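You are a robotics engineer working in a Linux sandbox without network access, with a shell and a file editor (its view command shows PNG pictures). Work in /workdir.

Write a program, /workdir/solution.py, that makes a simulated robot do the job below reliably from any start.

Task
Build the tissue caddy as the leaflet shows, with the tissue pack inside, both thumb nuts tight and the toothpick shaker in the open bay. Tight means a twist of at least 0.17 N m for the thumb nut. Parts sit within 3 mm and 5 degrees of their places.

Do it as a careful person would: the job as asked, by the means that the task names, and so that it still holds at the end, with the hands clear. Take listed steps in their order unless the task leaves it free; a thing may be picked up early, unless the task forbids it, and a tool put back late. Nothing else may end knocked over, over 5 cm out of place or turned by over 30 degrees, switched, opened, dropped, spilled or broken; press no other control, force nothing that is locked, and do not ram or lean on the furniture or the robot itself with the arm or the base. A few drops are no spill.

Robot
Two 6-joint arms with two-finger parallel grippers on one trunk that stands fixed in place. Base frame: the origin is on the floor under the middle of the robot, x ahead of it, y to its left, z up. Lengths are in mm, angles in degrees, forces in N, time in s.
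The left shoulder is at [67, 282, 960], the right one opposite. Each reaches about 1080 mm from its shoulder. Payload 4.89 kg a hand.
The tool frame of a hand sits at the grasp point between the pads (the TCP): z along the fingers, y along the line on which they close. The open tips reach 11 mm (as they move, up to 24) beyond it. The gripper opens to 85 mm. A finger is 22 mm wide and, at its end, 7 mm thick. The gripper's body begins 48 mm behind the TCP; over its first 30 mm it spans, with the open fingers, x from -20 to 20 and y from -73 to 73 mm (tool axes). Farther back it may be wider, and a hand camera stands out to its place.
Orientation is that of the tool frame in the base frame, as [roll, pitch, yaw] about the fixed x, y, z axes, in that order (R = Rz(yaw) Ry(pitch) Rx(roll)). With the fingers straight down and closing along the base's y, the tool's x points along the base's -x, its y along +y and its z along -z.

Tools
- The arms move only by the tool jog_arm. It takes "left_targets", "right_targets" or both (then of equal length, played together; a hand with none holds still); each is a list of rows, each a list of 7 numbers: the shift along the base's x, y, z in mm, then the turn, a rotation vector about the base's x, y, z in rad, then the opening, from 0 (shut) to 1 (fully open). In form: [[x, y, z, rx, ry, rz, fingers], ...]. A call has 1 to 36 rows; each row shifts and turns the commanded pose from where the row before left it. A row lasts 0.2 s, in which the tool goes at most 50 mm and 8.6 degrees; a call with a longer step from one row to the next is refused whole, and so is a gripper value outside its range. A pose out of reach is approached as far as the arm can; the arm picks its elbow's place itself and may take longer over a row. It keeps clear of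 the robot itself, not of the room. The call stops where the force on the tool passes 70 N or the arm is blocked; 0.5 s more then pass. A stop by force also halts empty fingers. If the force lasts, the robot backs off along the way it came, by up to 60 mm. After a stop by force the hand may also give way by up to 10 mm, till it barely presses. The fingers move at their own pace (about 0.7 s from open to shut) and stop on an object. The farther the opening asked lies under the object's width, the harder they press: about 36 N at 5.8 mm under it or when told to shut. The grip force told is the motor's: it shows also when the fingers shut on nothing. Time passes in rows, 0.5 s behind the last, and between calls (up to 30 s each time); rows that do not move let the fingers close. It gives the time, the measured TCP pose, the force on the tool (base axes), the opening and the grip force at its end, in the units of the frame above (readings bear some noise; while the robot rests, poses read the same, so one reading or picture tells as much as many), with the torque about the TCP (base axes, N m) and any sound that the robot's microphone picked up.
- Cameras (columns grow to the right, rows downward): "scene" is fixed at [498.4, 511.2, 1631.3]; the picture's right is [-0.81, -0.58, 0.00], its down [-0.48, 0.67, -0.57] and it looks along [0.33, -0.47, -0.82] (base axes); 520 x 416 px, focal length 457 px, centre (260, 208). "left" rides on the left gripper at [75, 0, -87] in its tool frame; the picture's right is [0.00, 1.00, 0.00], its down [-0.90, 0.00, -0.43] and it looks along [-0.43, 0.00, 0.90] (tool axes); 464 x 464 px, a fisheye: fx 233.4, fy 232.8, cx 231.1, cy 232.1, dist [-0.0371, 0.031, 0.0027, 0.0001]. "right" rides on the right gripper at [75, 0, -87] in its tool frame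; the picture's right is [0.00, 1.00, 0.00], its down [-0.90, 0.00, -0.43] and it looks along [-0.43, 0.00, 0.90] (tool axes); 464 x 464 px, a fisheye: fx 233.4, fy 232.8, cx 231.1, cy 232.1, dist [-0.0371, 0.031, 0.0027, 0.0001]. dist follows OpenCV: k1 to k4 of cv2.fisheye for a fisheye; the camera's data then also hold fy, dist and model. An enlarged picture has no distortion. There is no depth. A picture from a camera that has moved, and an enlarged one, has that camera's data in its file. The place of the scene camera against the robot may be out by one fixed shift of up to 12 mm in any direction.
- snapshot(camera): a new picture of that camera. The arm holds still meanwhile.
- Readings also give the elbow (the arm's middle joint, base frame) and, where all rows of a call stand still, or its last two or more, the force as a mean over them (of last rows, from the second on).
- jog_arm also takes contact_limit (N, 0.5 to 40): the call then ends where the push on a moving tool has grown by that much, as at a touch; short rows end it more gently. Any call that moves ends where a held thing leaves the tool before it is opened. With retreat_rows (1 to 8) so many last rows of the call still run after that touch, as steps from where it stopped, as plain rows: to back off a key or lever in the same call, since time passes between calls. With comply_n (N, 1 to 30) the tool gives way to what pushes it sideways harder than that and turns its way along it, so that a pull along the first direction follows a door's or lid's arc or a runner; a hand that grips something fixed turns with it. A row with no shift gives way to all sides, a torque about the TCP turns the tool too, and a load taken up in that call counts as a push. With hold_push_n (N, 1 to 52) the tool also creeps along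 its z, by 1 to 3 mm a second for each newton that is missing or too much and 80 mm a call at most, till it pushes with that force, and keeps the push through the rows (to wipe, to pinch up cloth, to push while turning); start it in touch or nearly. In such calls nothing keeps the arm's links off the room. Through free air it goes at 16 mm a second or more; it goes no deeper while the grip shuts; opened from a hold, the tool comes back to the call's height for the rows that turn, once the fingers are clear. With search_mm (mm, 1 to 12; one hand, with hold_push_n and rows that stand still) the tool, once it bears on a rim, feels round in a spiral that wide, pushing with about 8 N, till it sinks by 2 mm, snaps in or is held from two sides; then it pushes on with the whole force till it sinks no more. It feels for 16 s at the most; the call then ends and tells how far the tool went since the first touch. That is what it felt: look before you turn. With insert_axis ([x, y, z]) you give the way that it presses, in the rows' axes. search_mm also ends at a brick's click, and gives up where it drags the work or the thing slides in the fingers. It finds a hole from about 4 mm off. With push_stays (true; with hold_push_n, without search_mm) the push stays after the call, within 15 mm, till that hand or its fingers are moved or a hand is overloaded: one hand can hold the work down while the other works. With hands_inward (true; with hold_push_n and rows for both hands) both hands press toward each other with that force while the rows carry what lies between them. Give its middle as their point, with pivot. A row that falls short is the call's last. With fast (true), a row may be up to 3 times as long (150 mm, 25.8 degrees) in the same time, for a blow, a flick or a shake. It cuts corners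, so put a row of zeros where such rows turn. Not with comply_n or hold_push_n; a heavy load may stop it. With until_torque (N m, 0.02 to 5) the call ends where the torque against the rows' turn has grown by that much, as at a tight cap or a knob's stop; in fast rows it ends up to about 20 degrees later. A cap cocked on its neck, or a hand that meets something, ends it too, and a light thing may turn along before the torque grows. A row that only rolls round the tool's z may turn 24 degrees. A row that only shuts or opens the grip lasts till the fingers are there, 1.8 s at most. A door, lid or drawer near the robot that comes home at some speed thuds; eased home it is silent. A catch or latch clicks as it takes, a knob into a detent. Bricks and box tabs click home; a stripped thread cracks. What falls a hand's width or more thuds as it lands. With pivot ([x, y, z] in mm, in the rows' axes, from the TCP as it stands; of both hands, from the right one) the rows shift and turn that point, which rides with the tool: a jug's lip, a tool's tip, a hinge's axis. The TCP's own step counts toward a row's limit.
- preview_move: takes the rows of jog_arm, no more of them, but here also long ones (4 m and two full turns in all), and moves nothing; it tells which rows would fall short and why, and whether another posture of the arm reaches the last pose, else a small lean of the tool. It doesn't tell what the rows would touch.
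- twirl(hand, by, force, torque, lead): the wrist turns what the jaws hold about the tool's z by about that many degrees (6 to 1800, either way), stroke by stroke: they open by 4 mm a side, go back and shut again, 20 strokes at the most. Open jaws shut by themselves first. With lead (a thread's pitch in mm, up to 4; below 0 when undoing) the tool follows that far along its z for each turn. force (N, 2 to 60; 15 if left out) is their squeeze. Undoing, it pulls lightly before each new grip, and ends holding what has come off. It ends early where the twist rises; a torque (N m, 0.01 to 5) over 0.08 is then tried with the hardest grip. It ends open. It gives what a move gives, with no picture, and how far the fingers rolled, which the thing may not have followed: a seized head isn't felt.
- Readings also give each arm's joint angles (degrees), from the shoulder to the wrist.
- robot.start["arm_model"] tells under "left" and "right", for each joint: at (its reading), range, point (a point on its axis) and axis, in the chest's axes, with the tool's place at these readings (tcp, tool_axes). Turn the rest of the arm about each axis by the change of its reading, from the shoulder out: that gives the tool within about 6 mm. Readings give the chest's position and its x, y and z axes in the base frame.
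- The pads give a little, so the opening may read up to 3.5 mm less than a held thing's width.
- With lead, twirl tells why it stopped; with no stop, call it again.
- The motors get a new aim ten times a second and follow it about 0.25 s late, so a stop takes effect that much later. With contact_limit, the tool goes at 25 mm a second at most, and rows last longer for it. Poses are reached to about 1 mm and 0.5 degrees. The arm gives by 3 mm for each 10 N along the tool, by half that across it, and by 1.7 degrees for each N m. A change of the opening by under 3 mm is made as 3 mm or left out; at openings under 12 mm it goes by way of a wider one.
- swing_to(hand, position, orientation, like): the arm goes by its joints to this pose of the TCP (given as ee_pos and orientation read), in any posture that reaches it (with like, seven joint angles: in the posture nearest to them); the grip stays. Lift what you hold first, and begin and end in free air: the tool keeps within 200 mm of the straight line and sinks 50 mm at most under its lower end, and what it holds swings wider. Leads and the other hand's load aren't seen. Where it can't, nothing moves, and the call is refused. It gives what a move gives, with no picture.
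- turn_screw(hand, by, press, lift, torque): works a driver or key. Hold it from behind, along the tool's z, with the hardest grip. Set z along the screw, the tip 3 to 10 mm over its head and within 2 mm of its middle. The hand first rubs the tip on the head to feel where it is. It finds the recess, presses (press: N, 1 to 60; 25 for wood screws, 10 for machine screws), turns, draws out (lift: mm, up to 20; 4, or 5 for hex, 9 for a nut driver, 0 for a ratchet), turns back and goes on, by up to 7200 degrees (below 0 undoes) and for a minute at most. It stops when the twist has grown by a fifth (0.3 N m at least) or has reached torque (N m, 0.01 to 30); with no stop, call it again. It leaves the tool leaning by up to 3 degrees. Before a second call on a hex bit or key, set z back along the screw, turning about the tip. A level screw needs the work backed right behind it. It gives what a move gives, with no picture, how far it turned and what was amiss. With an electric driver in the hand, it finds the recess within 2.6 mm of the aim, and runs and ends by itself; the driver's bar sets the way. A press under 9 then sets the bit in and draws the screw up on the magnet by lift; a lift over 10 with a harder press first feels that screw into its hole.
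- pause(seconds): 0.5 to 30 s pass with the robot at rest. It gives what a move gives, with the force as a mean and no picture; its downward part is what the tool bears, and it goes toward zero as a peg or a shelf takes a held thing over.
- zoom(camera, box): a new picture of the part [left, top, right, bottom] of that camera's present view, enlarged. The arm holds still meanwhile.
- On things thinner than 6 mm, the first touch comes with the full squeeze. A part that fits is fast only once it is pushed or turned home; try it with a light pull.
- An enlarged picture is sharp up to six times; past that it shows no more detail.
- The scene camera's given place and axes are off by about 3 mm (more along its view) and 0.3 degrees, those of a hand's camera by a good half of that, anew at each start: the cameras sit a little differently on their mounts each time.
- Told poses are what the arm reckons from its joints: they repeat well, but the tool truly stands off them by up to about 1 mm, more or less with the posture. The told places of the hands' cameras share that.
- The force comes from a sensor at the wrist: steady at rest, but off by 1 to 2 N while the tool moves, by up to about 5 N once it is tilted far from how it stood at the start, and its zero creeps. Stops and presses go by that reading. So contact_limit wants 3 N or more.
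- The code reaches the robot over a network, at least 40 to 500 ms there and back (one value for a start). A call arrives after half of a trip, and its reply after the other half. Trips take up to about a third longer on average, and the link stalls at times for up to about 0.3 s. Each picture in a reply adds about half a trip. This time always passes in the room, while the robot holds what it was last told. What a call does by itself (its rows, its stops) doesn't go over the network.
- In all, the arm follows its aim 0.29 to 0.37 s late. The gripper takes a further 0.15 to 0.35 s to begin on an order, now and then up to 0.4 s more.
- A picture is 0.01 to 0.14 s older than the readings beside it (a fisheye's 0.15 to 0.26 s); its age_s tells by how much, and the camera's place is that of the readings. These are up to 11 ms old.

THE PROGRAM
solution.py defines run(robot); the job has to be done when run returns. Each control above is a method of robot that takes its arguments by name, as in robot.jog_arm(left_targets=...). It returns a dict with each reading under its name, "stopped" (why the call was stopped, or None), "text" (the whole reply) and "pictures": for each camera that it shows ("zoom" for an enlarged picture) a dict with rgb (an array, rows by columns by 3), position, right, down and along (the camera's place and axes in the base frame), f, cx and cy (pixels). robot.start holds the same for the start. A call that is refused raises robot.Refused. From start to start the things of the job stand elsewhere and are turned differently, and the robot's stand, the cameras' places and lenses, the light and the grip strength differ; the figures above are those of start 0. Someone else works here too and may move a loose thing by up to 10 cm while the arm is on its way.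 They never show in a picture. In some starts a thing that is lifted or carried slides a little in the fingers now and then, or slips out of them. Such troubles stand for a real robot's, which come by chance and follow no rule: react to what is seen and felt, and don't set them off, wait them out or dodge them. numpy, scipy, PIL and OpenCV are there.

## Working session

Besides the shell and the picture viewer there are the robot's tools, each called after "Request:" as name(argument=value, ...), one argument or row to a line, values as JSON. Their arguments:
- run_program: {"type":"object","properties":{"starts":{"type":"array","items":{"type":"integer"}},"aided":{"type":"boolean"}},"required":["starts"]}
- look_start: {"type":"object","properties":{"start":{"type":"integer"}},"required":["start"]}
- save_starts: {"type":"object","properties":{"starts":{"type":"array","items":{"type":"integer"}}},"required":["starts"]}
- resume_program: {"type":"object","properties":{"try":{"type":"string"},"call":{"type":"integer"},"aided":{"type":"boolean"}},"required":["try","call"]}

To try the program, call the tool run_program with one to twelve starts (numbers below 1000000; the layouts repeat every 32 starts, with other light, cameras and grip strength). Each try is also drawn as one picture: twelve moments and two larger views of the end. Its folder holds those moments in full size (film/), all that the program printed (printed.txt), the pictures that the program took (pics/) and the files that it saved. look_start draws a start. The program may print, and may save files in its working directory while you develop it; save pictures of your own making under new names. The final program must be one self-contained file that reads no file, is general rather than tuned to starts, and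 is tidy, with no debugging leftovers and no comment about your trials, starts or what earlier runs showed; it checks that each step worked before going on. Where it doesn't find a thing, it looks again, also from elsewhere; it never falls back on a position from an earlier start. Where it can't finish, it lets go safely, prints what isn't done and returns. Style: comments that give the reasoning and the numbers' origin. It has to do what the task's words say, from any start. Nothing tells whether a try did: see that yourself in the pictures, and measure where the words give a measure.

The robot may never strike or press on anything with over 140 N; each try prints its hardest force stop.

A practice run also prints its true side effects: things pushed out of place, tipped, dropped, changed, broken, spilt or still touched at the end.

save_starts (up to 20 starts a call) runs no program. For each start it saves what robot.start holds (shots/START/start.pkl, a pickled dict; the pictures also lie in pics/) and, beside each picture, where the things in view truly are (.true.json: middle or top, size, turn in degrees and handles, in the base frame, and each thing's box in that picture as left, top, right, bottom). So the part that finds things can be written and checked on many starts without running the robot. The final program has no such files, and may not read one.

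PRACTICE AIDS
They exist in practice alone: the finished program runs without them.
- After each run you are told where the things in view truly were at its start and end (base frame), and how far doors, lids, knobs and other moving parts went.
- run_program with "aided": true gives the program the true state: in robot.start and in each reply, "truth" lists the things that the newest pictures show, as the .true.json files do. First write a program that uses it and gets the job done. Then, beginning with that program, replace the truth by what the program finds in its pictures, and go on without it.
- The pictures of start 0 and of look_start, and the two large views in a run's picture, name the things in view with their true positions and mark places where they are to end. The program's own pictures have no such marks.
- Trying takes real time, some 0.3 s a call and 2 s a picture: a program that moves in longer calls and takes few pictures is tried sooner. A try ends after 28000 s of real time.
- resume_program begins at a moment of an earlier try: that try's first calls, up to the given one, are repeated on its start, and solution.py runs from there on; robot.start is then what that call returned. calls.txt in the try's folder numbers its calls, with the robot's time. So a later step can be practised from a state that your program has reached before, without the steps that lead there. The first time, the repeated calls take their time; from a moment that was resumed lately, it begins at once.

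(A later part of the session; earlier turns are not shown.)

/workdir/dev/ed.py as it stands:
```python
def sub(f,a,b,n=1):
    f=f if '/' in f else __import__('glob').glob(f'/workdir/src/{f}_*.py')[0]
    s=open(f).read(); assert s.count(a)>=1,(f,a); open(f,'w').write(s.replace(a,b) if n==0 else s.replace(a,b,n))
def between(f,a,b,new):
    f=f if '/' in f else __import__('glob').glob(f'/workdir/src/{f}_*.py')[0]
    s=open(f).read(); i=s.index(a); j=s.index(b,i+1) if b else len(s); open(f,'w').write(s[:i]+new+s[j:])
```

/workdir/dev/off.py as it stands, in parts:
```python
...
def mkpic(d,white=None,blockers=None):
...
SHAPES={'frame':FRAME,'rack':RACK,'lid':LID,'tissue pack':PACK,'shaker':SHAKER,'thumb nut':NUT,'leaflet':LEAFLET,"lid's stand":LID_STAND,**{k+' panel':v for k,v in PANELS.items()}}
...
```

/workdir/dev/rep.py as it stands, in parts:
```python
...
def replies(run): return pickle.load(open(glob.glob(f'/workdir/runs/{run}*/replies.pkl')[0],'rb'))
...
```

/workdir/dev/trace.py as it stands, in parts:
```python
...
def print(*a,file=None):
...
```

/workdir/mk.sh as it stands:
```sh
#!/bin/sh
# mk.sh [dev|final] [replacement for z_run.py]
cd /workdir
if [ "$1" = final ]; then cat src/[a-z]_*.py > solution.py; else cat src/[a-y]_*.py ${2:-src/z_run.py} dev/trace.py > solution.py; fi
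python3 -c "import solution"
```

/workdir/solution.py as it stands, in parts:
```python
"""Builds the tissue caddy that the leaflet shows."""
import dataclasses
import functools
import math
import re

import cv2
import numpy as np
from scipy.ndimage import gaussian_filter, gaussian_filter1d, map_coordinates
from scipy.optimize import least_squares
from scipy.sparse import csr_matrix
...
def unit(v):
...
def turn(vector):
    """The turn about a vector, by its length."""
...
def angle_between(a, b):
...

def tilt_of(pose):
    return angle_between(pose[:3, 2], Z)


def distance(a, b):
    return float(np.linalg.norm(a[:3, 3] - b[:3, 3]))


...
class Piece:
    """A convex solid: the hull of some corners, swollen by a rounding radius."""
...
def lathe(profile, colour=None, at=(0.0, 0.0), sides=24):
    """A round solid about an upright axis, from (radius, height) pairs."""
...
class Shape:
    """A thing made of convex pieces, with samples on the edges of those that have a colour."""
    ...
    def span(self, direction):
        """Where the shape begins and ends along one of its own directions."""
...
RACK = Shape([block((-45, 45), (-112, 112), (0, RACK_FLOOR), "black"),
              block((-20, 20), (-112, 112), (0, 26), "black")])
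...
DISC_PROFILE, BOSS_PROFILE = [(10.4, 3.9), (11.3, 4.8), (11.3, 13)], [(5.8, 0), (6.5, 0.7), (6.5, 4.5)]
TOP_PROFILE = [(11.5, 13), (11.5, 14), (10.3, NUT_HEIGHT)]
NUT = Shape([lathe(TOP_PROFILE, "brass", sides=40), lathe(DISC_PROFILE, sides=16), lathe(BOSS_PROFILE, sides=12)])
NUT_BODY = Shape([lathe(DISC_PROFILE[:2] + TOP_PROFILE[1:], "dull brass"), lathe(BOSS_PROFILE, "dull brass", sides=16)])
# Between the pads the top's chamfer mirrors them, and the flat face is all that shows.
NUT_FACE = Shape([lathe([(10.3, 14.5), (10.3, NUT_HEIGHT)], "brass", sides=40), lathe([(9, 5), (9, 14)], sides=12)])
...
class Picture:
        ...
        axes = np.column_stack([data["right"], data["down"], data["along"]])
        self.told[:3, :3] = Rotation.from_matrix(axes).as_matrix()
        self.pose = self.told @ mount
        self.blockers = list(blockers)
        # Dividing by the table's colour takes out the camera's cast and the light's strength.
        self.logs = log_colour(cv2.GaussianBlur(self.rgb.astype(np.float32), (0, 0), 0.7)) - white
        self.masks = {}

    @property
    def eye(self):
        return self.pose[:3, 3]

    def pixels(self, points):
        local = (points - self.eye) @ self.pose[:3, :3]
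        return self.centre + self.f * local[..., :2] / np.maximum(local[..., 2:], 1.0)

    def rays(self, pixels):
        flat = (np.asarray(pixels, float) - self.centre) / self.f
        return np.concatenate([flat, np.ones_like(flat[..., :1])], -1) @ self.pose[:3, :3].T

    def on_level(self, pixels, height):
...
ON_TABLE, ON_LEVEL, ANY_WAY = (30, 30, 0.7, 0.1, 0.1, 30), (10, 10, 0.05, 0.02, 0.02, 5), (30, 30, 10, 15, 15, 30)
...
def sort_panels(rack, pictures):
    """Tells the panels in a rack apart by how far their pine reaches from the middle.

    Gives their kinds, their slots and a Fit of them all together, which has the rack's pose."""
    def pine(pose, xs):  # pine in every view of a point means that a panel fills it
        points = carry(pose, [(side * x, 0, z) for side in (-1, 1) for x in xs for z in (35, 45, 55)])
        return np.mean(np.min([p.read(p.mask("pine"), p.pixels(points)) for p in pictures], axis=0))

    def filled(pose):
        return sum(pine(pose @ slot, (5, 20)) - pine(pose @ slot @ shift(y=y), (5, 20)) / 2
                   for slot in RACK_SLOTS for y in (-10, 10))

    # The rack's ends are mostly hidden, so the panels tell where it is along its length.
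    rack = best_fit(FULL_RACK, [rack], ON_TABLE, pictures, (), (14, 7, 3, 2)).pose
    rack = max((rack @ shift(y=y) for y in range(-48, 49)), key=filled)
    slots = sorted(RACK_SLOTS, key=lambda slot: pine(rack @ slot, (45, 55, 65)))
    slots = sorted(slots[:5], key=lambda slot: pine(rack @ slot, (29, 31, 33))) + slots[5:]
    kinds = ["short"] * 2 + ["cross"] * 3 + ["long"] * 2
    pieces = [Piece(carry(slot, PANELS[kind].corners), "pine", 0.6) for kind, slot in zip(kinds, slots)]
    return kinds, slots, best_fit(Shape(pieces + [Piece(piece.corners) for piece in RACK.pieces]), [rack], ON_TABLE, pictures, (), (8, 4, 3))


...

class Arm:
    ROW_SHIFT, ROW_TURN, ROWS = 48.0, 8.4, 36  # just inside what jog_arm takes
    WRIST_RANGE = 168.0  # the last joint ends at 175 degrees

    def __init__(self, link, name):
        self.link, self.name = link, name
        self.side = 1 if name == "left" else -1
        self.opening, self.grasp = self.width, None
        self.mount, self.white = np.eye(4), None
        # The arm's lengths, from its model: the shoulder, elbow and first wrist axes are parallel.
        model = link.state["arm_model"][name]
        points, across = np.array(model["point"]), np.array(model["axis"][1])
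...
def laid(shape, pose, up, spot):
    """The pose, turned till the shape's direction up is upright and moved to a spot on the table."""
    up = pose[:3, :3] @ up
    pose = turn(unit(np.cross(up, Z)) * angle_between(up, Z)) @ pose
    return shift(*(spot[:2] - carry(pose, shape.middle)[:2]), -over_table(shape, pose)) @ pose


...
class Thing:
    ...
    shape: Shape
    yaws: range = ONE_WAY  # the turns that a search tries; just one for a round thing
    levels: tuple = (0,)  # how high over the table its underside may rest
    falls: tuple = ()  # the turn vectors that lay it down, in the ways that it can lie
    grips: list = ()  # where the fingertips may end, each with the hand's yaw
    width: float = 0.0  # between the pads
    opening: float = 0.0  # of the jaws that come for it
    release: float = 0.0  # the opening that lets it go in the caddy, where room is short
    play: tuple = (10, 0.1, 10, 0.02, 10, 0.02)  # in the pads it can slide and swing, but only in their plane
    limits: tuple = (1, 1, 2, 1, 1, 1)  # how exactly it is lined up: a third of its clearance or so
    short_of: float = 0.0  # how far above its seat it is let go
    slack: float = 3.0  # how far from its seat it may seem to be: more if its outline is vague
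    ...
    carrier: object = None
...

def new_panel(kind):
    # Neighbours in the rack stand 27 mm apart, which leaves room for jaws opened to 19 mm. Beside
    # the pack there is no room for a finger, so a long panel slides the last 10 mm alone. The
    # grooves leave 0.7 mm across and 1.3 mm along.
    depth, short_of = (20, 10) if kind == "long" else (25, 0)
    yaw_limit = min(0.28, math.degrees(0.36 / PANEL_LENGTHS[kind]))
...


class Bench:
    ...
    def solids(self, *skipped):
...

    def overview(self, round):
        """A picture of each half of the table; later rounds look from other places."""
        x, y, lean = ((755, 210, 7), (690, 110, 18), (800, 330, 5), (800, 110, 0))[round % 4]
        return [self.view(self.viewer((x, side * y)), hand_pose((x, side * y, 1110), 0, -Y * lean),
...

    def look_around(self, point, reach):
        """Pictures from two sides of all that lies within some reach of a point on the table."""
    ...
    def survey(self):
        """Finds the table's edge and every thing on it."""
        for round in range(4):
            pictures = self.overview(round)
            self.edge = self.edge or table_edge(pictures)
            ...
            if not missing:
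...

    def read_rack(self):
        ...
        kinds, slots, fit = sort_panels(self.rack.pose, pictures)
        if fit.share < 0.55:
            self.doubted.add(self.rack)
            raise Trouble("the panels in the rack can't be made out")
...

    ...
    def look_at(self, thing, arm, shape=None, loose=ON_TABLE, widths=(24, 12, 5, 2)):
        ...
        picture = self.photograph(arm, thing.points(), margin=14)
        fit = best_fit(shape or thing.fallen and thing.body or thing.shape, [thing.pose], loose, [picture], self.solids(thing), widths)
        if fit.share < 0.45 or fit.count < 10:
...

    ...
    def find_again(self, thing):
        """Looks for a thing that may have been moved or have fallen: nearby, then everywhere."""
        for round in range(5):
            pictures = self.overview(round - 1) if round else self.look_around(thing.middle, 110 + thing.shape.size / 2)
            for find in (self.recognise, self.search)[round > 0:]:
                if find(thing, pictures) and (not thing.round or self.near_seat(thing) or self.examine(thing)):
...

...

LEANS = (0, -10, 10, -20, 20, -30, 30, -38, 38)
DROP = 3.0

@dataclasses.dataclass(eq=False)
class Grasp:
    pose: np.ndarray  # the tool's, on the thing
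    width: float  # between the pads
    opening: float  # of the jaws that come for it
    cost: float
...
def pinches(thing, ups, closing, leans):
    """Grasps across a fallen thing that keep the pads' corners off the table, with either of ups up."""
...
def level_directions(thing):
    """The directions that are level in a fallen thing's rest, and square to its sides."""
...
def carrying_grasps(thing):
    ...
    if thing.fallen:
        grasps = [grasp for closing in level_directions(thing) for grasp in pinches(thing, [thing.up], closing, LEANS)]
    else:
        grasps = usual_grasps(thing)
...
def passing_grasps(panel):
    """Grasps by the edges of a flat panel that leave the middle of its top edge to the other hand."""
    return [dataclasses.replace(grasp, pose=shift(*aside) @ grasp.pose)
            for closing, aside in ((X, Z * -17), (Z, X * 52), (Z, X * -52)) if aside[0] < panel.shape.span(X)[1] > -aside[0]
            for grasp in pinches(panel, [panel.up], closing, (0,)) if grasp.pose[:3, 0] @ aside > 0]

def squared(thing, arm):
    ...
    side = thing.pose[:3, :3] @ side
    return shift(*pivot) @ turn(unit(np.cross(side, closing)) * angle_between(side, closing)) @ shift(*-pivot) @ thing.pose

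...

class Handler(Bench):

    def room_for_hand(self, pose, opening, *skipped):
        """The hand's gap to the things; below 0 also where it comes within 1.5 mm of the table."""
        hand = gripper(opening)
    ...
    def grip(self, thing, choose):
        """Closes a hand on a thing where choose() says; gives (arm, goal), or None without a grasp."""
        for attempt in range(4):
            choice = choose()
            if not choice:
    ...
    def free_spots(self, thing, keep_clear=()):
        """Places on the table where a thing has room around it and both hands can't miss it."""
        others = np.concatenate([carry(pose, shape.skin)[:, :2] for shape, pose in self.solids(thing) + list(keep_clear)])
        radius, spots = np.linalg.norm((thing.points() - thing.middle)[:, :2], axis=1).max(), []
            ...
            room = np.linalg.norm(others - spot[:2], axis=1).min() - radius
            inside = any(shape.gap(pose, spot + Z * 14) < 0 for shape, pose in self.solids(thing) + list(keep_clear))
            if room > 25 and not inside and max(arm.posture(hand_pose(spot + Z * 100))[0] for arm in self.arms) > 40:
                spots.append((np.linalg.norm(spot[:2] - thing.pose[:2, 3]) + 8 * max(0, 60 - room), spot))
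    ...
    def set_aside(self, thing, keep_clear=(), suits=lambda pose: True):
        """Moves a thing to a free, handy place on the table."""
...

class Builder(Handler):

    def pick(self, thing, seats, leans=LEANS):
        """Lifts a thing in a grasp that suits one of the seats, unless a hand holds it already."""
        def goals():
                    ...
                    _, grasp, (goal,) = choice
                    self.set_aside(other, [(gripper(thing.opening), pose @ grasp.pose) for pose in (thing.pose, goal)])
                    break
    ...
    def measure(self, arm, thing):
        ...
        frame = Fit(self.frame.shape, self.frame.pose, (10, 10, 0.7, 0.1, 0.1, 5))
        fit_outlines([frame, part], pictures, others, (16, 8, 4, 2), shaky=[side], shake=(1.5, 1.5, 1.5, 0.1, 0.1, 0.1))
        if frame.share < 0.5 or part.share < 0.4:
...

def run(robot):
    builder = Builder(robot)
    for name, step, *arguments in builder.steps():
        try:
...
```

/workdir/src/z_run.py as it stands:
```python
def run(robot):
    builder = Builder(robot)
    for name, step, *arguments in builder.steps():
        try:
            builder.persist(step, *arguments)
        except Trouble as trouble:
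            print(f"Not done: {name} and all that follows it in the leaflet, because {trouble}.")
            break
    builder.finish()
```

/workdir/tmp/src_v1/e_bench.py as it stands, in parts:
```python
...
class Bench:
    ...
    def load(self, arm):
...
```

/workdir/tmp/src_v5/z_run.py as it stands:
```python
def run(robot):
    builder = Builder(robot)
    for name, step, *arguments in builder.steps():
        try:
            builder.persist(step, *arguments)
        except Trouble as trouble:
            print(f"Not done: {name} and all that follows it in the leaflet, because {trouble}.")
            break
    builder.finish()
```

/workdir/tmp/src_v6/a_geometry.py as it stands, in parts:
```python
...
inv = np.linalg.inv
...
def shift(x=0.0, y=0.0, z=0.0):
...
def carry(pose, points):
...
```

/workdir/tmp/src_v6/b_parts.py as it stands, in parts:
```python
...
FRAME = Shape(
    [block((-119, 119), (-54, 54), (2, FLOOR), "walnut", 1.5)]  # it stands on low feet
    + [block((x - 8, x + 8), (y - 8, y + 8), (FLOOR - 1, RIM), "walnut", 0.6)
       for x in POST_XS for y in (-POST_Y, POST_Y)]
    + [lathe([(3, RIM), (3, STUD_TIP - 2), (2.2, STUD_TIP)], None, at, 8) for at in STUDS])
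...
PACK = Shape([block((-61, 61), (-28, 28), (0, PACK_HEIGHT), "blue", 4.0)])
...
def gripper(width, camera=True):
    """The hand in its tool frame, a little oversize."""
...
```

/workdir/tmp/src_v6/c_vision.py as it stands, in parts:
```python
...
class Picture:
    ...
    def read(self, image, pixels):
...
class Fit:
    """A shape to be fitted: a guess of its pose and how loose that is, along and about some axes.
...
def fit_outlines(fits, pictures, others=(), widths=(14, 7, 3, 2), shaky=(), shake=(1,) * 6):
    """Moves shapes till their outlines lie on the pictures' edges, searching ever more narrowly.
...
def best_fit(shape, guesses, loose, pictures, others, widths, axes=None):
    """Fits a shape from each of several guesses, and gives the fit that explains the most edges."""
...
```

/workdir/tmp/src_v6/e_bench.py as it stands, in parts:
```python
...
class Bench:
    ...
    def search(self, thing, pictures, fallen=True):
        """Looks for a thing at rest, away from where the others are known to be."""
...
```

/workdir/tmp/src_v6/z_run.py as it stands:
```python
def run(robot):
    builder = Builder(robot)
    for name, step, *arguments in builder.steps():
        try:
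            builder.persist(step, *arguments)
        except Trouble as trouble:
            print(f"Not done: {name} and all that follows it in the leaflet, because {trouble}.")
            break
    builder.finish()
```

View /workdir/tmp/a.png

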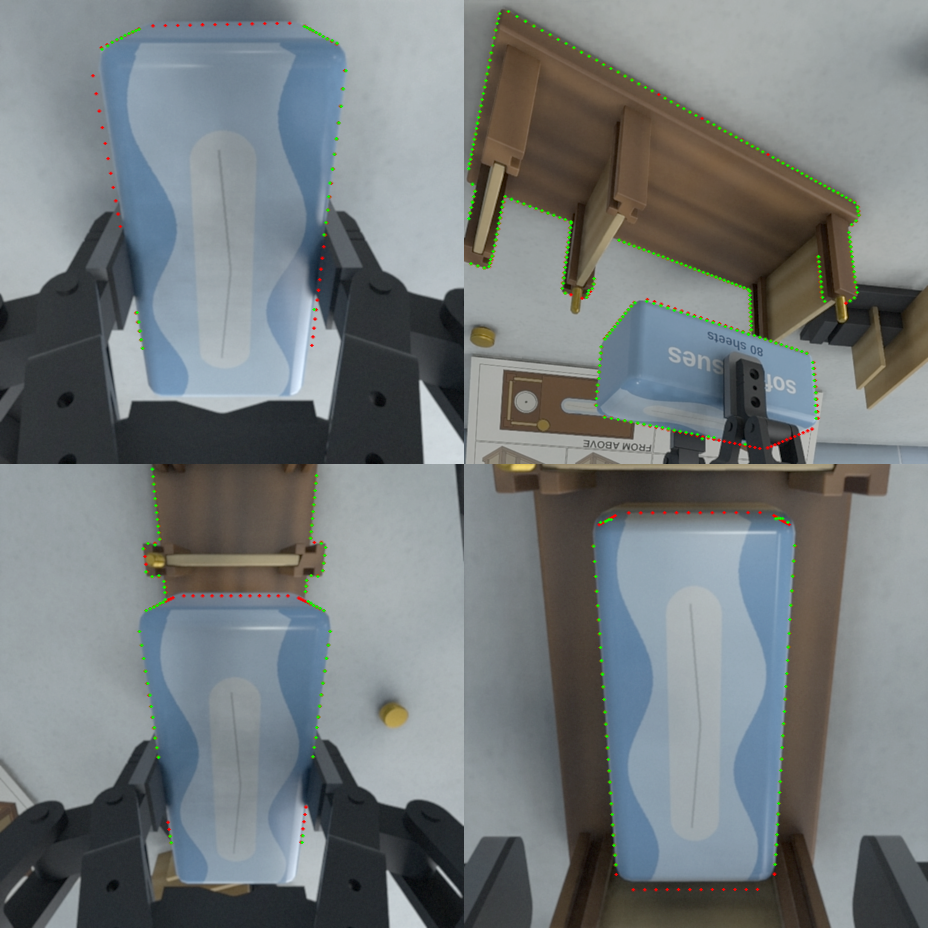

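```bash
cd /workdir; cat > tmp/p3.py <<'E'
exec(open('/workdir/dev/off.py').read())
import re
np.set_printoptions(suppress=True,precision=1)
rows=[]
for b in sys.argv[1:]:
  for d in sorted(glob.glob(f'/workdir/runs/{b}_start*')):
    tr=open(d+'/trace.txt').read()
    m=re.search(r'MISFIT tissue pack (\[.*?\])\n\[(\d+)',tr)
    if not m: continue
    R=pickle.load(open(d+'/replies.pkl','rb')); L=pickle.load(open(d+'/log.pkl','rb'))
    n=int(m[2]); vals=[]
    for i in range(n-1,n+18):
        T=R[i][1].get('truth') or []
        f=[t for t in T if t['name']=='caddy frame']; p=[t for t in T if t['name']=='tissue pack']
        if f and p:
            f,p=f[0],p[0]; a=math.radians(f['yaw']); dd=np.array(p['centre'])-f['centre']
            vals.append((dd[0]*math.cos(a)+dd[1]*math.sin(a)+30,-dd[0]*math.sin(a)+dd[1]*math.cos(a)))
    e=np.mean(vals,0)
    i,j=map(int,re.findall(r'fit blue131 p\[(\d+), (\d+)\]',tr[:m.start()])[-1])
    old=dict(L[i]['fits']); fk=[k for k in old if k.startswith('walnut')][0]
    rel0=inv(old[fk])@old['blue131']
    th=dict(L[i]['things']); others=[(SHAPES[k],T) for k,T in L[i]['things'] if k not in('frame','tissue pack')]
    out=[]
    for play in [(10,0.1,10,0.02,10,0.02),(10,1.5,10,0.02,10,0.02),(10,1.5,10,0.02,10,1)]:
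        hand=[(gripper(L[i]['w']),L[i]['hand'])]
        P=[mkpic(L[i]),mkpic(L[j],blockers=hand+[(gripper(85,False),L[j]['hand'])])]
        pads=L[i]['hand']@shift(z=14); slid=[shift(z=-s)@th['tissue pack'] for s in(0,6,12)]
        part=best_fit(PACK,slid,play,P,others+[(FRAME,th['frame'])],(14,6,3),pads)
        fr=Fit(FRAME,th['frame'],(10,10,.7,.1,.1,5))
        fit_outlines([fr,part],P,others,(16,8,4,2),shaky=[P[1]],shake=(1.5,1.5,1.5,.1,.1,.1))
        rel=inv(fr.pose)@part.pose
        dl=(carry(rel,PACK.middle)-carry(rel0,PACK.middle))[:2]
        out.append(e-dl)
    sx=np.sign((inv(old[fk])@L[i]['hand'])[0,0])
    rows.append([e]+out+[e*sx]); print(d[-12:],e,*out,sx,flush=True)
rows=np.array(rows); np.set_printoptions(precision=2); print(np.sqrt((rows**2).mean(0)),rows[:,-1].mean(0))
E
python3 tmp/p3.py 031 029 025
```

```text
031_start128 [-0.5  0.4] [-0.4  0.5] [-0.4  0.7] [-0.5  0.6] 1.0
031_start129 [-0.3 -1.5] [-0.  -1.4] [ 0.1 -1. ] [ 0.1 -1. ] 1.0
031_start131 [-1.8  1. ] [-1.8  1.1] [-1.8  1.1] [-1.8  1.1] -1.0
031_start132 [ 0.7 -0.9] [ 0.7 -0.9] [ 0.7 -1. ] [ 0.7 -1. ] 1.0
031_start133 [0.5 0. ] [0.5 0.1] [0.5 0.2] [0.6 0.3] 1.0
031_start134 [ 2.2 -1.4] [ 2.2 -1.4] [ 2.2 -1.4] [ 2.2 -1.4] 1.0
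031_start135 [-1.1  0.4] [-1.1  0.4] [-1.1  0.4] [-1.1  0.4] -1.0
031_start136 [1.  0.5] [1.  0.5] [ 1.  -1.3] [ 1.  -1.3] 1.0
031_start138 [-0.7 -0. ] [0.3 0.1] [-1.1 -0.3] [-0.4 -0.1] -1.0
031_start141 [ 0.9 -2. ] [ 0.8 -2. ] [ 1.  -1.8] [ 1.  -1.9] 1.0
029_start104 [0. 0.] [0.  0.1] [0.1 0.1] [ 0.2 -0.3] 1.0
029_start105 [-0.1 -0.3] [-0.1 -0.2] [-0.1 -0.7] [-0.  -0.5] -1.0
029_start106 [ 0.5 -0.7] [ 0.4 -0.7] [ 0.5 -0.6] [0.7 0.2] 1.0
029_start107 [ 0.8 -0.4] [ 0.8 -0.5] [ 0.9 -0.3] [ 0.9 -0.2] 1.0
029_start108 [0.9 0.6] [0.9 0.6] [0.8 0.6] [0.8 0.6] 1.0
029_start109 [ 0.5 -0.2] [ 0.4 -0. ] [0.3 0.1] [ 0.7 -0.4] 1.0
029_start110 [0.6 0.4] [0.6 0.3] [0.6 0.2] [0.4 0.7] 1.0
029_start111 [-0.4  0.7] [-0.4  0.6] [-0.4  0.5] [-0.3  0.5] -1.0
/029_start76 [-0.1  0.2] [-0.1  0.2] [-0.1  0.1] [ 0.1 -0.2] 1.0
/029_start77 [ 0.  -1.6] [ 0.  -1.7] [-0.1 -0.7] [-0.1 -0.7] 1.0
/029_start78 [-0.1 -0.8] [-0.1 -1. ] [-0.  -0.5] [-0.3 -0.4] 1.0
/029_start79 [-1.   0.6] [-1.1  0.6] [-1.1  0.6] [-1.2  0.7] -1.0
/025_start64 [ 1.3 -1.7] [ 1.3 -1.6] [ 1.3 -1.6] [ 1.3 -1.6] 1.0
/025_start66 [-0.1 -0.2] [-0.1 -0.2] [-0.2  0.2] [-0.3  0.5] -1.0
/025_start67 [-1.3  0.4] [-1.3  0.3] [-1.3  0.2] [-1.3  0.2] 1.0
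/025_start68 [ 1.7 -1.1] [ 1.8 -1. ] [ 1.9 -0.6] [ 1.9 -0.7] 1.0
/025_start69 [0.8 0.4] [0.9 0.4] [0.9 0.5] [0.9 0.5] 1.0
/025_start70 [ 0.9 -1.4] [ 0.9 -1.4] [ 0.9 -1.6] [ 0.9 -1.6] 1.0
/025_start71 [-0.6  0.2] [-0.6  0.2] [-0.7  0.1] [-0.6  0.2] -1.0
/025_start73 [-0.5  0.9] [-0.5  0.9] [-0.7  0.6] [-0.8  0.9] -1.0
/025_start74 [-1.  -2.1] [-0.9 -2.3] [-1.5 -0.5] [-0.9 -0.5] -1.0
/025_start75 [ 0.3 -1.2] [ 0.3 -1.3] [ 0.3 -1.2] [ 0.2 -1.2] 1.0
[[0.89 0.95]
 [0.88 0.98]
 [0.95 0.82]
 [0.92 0.84]
 [0.89 0.95]] [ 0.58 -0.4 ]
```

```bash
cd /workdir; cat > tmp/e.py <<'E'
import sys; sys.path.insert(0,'/workdir/dev')
from ed import *
sub('a','''"""Builds the tissue caddy that the leaflet shows."""''','''"""Builds the tissue caddy that the leaflet shows.

The leaflet's order is: three cross panels into the frame's grooves, the tissue pack, two long and
two short panels, the lid, both thumb nuts, and the shaker into the open bay.

Things are found by colour and measured by fitting their known shapes to the hand cameras' pictures.
The frame is first slid to where both hands reach it. Each part is then measured over its seat by
both hands, lowered till it touches, and looked at once more. After any mishap the hands get clear,
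what may have moved or fallen is looked for, and the step is tried again.
"""''')
sub('a','''def tilt_of(pose):
    return angle_between(pose[:3, 2], Z)


''','')
sub('b','''NUT_BODY = Shape([lathe(DISC_PROFILE[:2] + TOP_PROFILE[1:], "dull brass"), lathe(BOSS_PROFILE, "dull brass", sides=16)])''',
'''NUT_BODY = Shape([lathe(DISC_PROFILE[:2] + TOP_PROFILE[1:], "dull brass"),
                  lathe(BOSS_PROFILE, "dull brass", sides=16)])''')
sub('c','''    return kinds, slots, best_fit(Shape(pieces + [Piece(piece.corners) for piece in RACK.pieces]), [rack], ON_TABLE, pictures, (), (8, 4, 3))''',
'''    panels = Shape(pieces + [Piece(piece.corners) for piece in RACK.pieces])
    return kinds, slots, best_fit(panels, [rack], ON_TABLE, pictures, (), (8, 4, 3))''')
sub('d','''    @property
    def torque(self):
        return np.array(self.link.state[self.name + "_torque"])

''','')
sub('e','''    play: tuple = (10, 0.1, 10, 0.02, 10, 0.02)''','''    play: tuple = (10, 1, 10, 0.02, 10, 0.02)''')
sub('e','''    # the pack there is no room for a finger, so a long panel slides the last 10 mm alone. The
    # grooves leave 0.7 mm across and 1.3 mm along.
    depth, short_of = (20, 10) if kind == "long" else (25, 0)''','''    # the pack there is no room for a finger to open, so a long panel is let go with the tips 5 mm
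    # above the pack and slides the last 14 mm alone. The grooves leave 0.7 mm across and 1.3 mm along.
    depth, short_of = (20, 14) if kind == "long" else (25, 0)''')
sub('e','''    def overview(self, round):
        """A picture of each half of the table; later rounds look from other places."""
        x, y, lean = ((755, 210, 7), (690, 110, 18), (800, 330, 5), (800, 110, 0))[round % 4]''','''    def overview(self, attempt):
        """A picture of each half of the table; later attempts look from other places."""
        x, y, lean = ((755, 210, 7), (690, 110, 18), (800, 330, 5), (800, 110, 0))[attempt]''')
sub('e','''        for round in range(4):
            pictures = self.overview(round)''','''        for attempt in range(4):
            pictures = self.overview(attempt)''')
sub('e','''        for round in range(5):
            pictures = self.overview(round - 1) if round else self.look_around(thing.middle, 110 + thing.shape.size / 2)
            for find in (self.recognise, self.search)[round > 0:]:''','''        reach = 110 + thing.shape.size / 2  # somebody may move a thing by up to 100 mm
        for attempt in range(5):
            pictures = self.overview(attempt - 1) if attempt else self.look_around(thing.middle, reach)
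            for find in (self.search,) if attempt else (self.recognise, self.search):''')
sub('e','''        fit = best_fit(shape or thing.fallen and thing.body or thing.shape, [thing.pose], loose, [picture], self.solids(thing), widths)''',
'''        shape = shape or (thing.fallen and thing.body) or thing.shape
        fit = best_fit(shape, [thing.pose], loose, [picture], self.solids(thing), widths)''')
sub('e','''        if fit.share < 0.55:
            self.doubted.add(self.rack)''','''        if fit.share < 0.7:  # a panel of the wrong kind leaves its ends without edges
            self.doubted.add(self.rack)''')
sub('f','''        grasps = [grasp for closing in level_directions(thing) for grasp in pinches(thing, [thing.up], closing, LEANS)]''',
'''        grasps = [grasp for closing in level_directions(thing)
                  for grasp in pinches(thing, [thing.up], closing, LEANS)]''')
sub('f','''    return [dataclasses.replace(grasp, pose=shift(*aside) @ grasp.pose)
            for closing, aside in ((X, Z * -17), (Z, X * 52), (Z, X * -52)) if aside[0] < panel.shape.span(X)[1] > -aside[0]
            for grasp''','''    ways = [(X, Z * -17)] + [(Z, X * x) for x in (52, -52) if abs(x) < panel.shape.span(X)[1]]
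    return [dataclasses.replace(grasp, pose=shift(*aside) @ grasp.pose) for closing, aside in ways
            for grasp''')
sub('f','''    return shift(*pivot) @ turn(unit(np.cross(side, closing)) * angle_between(side, closing)) @ shift(*-pivot) @ thing.pose''',
'''    return shift(*pivot) @ aligning(side, closing) @ shift(*-pivot) @ thing.pose''')
sub('e','''    up = pose[:3, :3] @ up
    pose = turn(unit(np.cross(up, Z)) * angle_between(up, Z)) @ pose''','''    pose = aligning(pose[:3, :3] @ up, Z) @ pose''')
sub('a','''def distance(a, b):''','''def aligning(a, b):
    """The least turn that takes one direction to another."""
    return turn(unit(np.cross(a, b)) * angle_between(a, b))


def distance(a, b):''')
sub('f','''        others = np.concatenate([carry(pose, shape.skin)[:, :2] for shape, pose in self.solids(thing) + list(keep_clear)])''',
'''        solids = self.solids(thing) + list(keep_clear)
        others = np.concatenate([carry(pose, shape.skin)[:, :2] for shape, pose in solids])''')
sub('f','''for shape, pose in self.solids(thing) + list(keep_clear))
            if room''','''for shape, pose in solids)
            if room''')
sub('g','''                    self.set_aside(other, [(gripper(thing.opening), pose @ grasp.pose) for pose in (thing.pose, goal)])''',
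'''                    hands = [(gripper(thing.opening), pose @ grasp.pose) for pose in (thing.pose, goal)]
                    self.set_aside(other, keep_clear=hands)''')
sub('g','''        fit_outlines([frame, part], pictures, others, (16, 8, 4, 2), shaky=[side], shake=(1.5, 1.5, 1.5, 0.1, 0.1, 0.1))''',
'''        apart = (1.5, 1.5, 1.5, 0.1, 0.1, 0.1)  # the two arms disagree by about this much
        fit_outlines([frame, part], pictures, others, (16, 8, 4, 2), shaky=[side], shake=apart)''')
sub('f','''DROP = 3.0''','''DROP = 3.0  # a thing that is tipped over is let go this high over its new rest''')
sub('f','''LEANS = (0, -10, 10, -20, 20, -30, 30, -38, 38)''','''LEANS = (0, -10, 10, -20, 20, -30, 30, -38, 38)  # a leaning hand reaches farther than an upright one''')
sub('f','''class Handler(Bench):

''','''class Handler(Bench):
    """Moves things about."""

''')
sub('g','''class Builder(Handler):

''','''class Builder(Handler):
    """Puts the caddy together."""

''')
sub('d','''class Arm:
''','''class Arm:
    """Moves one hand along straight lines, and knows what it can reach."""

''')
sub('f','''class Grasp:
''','''class Grasp:
    """A way to hold a thing."""

''')
sub('z','''def run(robot):
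''','''def run(robot):
    """Does the steps in their order, and stops at the first that can't be done."""
''')
sub('e','''def new_panel(kind):
''','''def new_panel(kind):
    """A panel that is gripped by its faces, at the middle of its top edge."""
''')
E
python3 tmp/e.py; grep -n "tilt_of" dev/*.py | head; ./mk.sh final; awk 'length>118{print FILENAME":"FNR": "length}' src/*.py; python3 dev/lint.py; awk '{l=length; if(l>110)a++; if(l>100)b++} END{print a,b,NR}' solution.py
```

```text
dev/z_tip.py:18:        if abs(t['tilt']-tilt_of(thing.pose))>8:
unused run 1921
no doc gripper_shape 8
no doc __init__ 12
no doc __init__ 11
no doc __init__ 13
no doc __init__ 21
no doc misses 8
no doc choose 8
40 141 1930
```

```bash
cd /workdir; ./mk.sh dev
```

```text
(no output)
```

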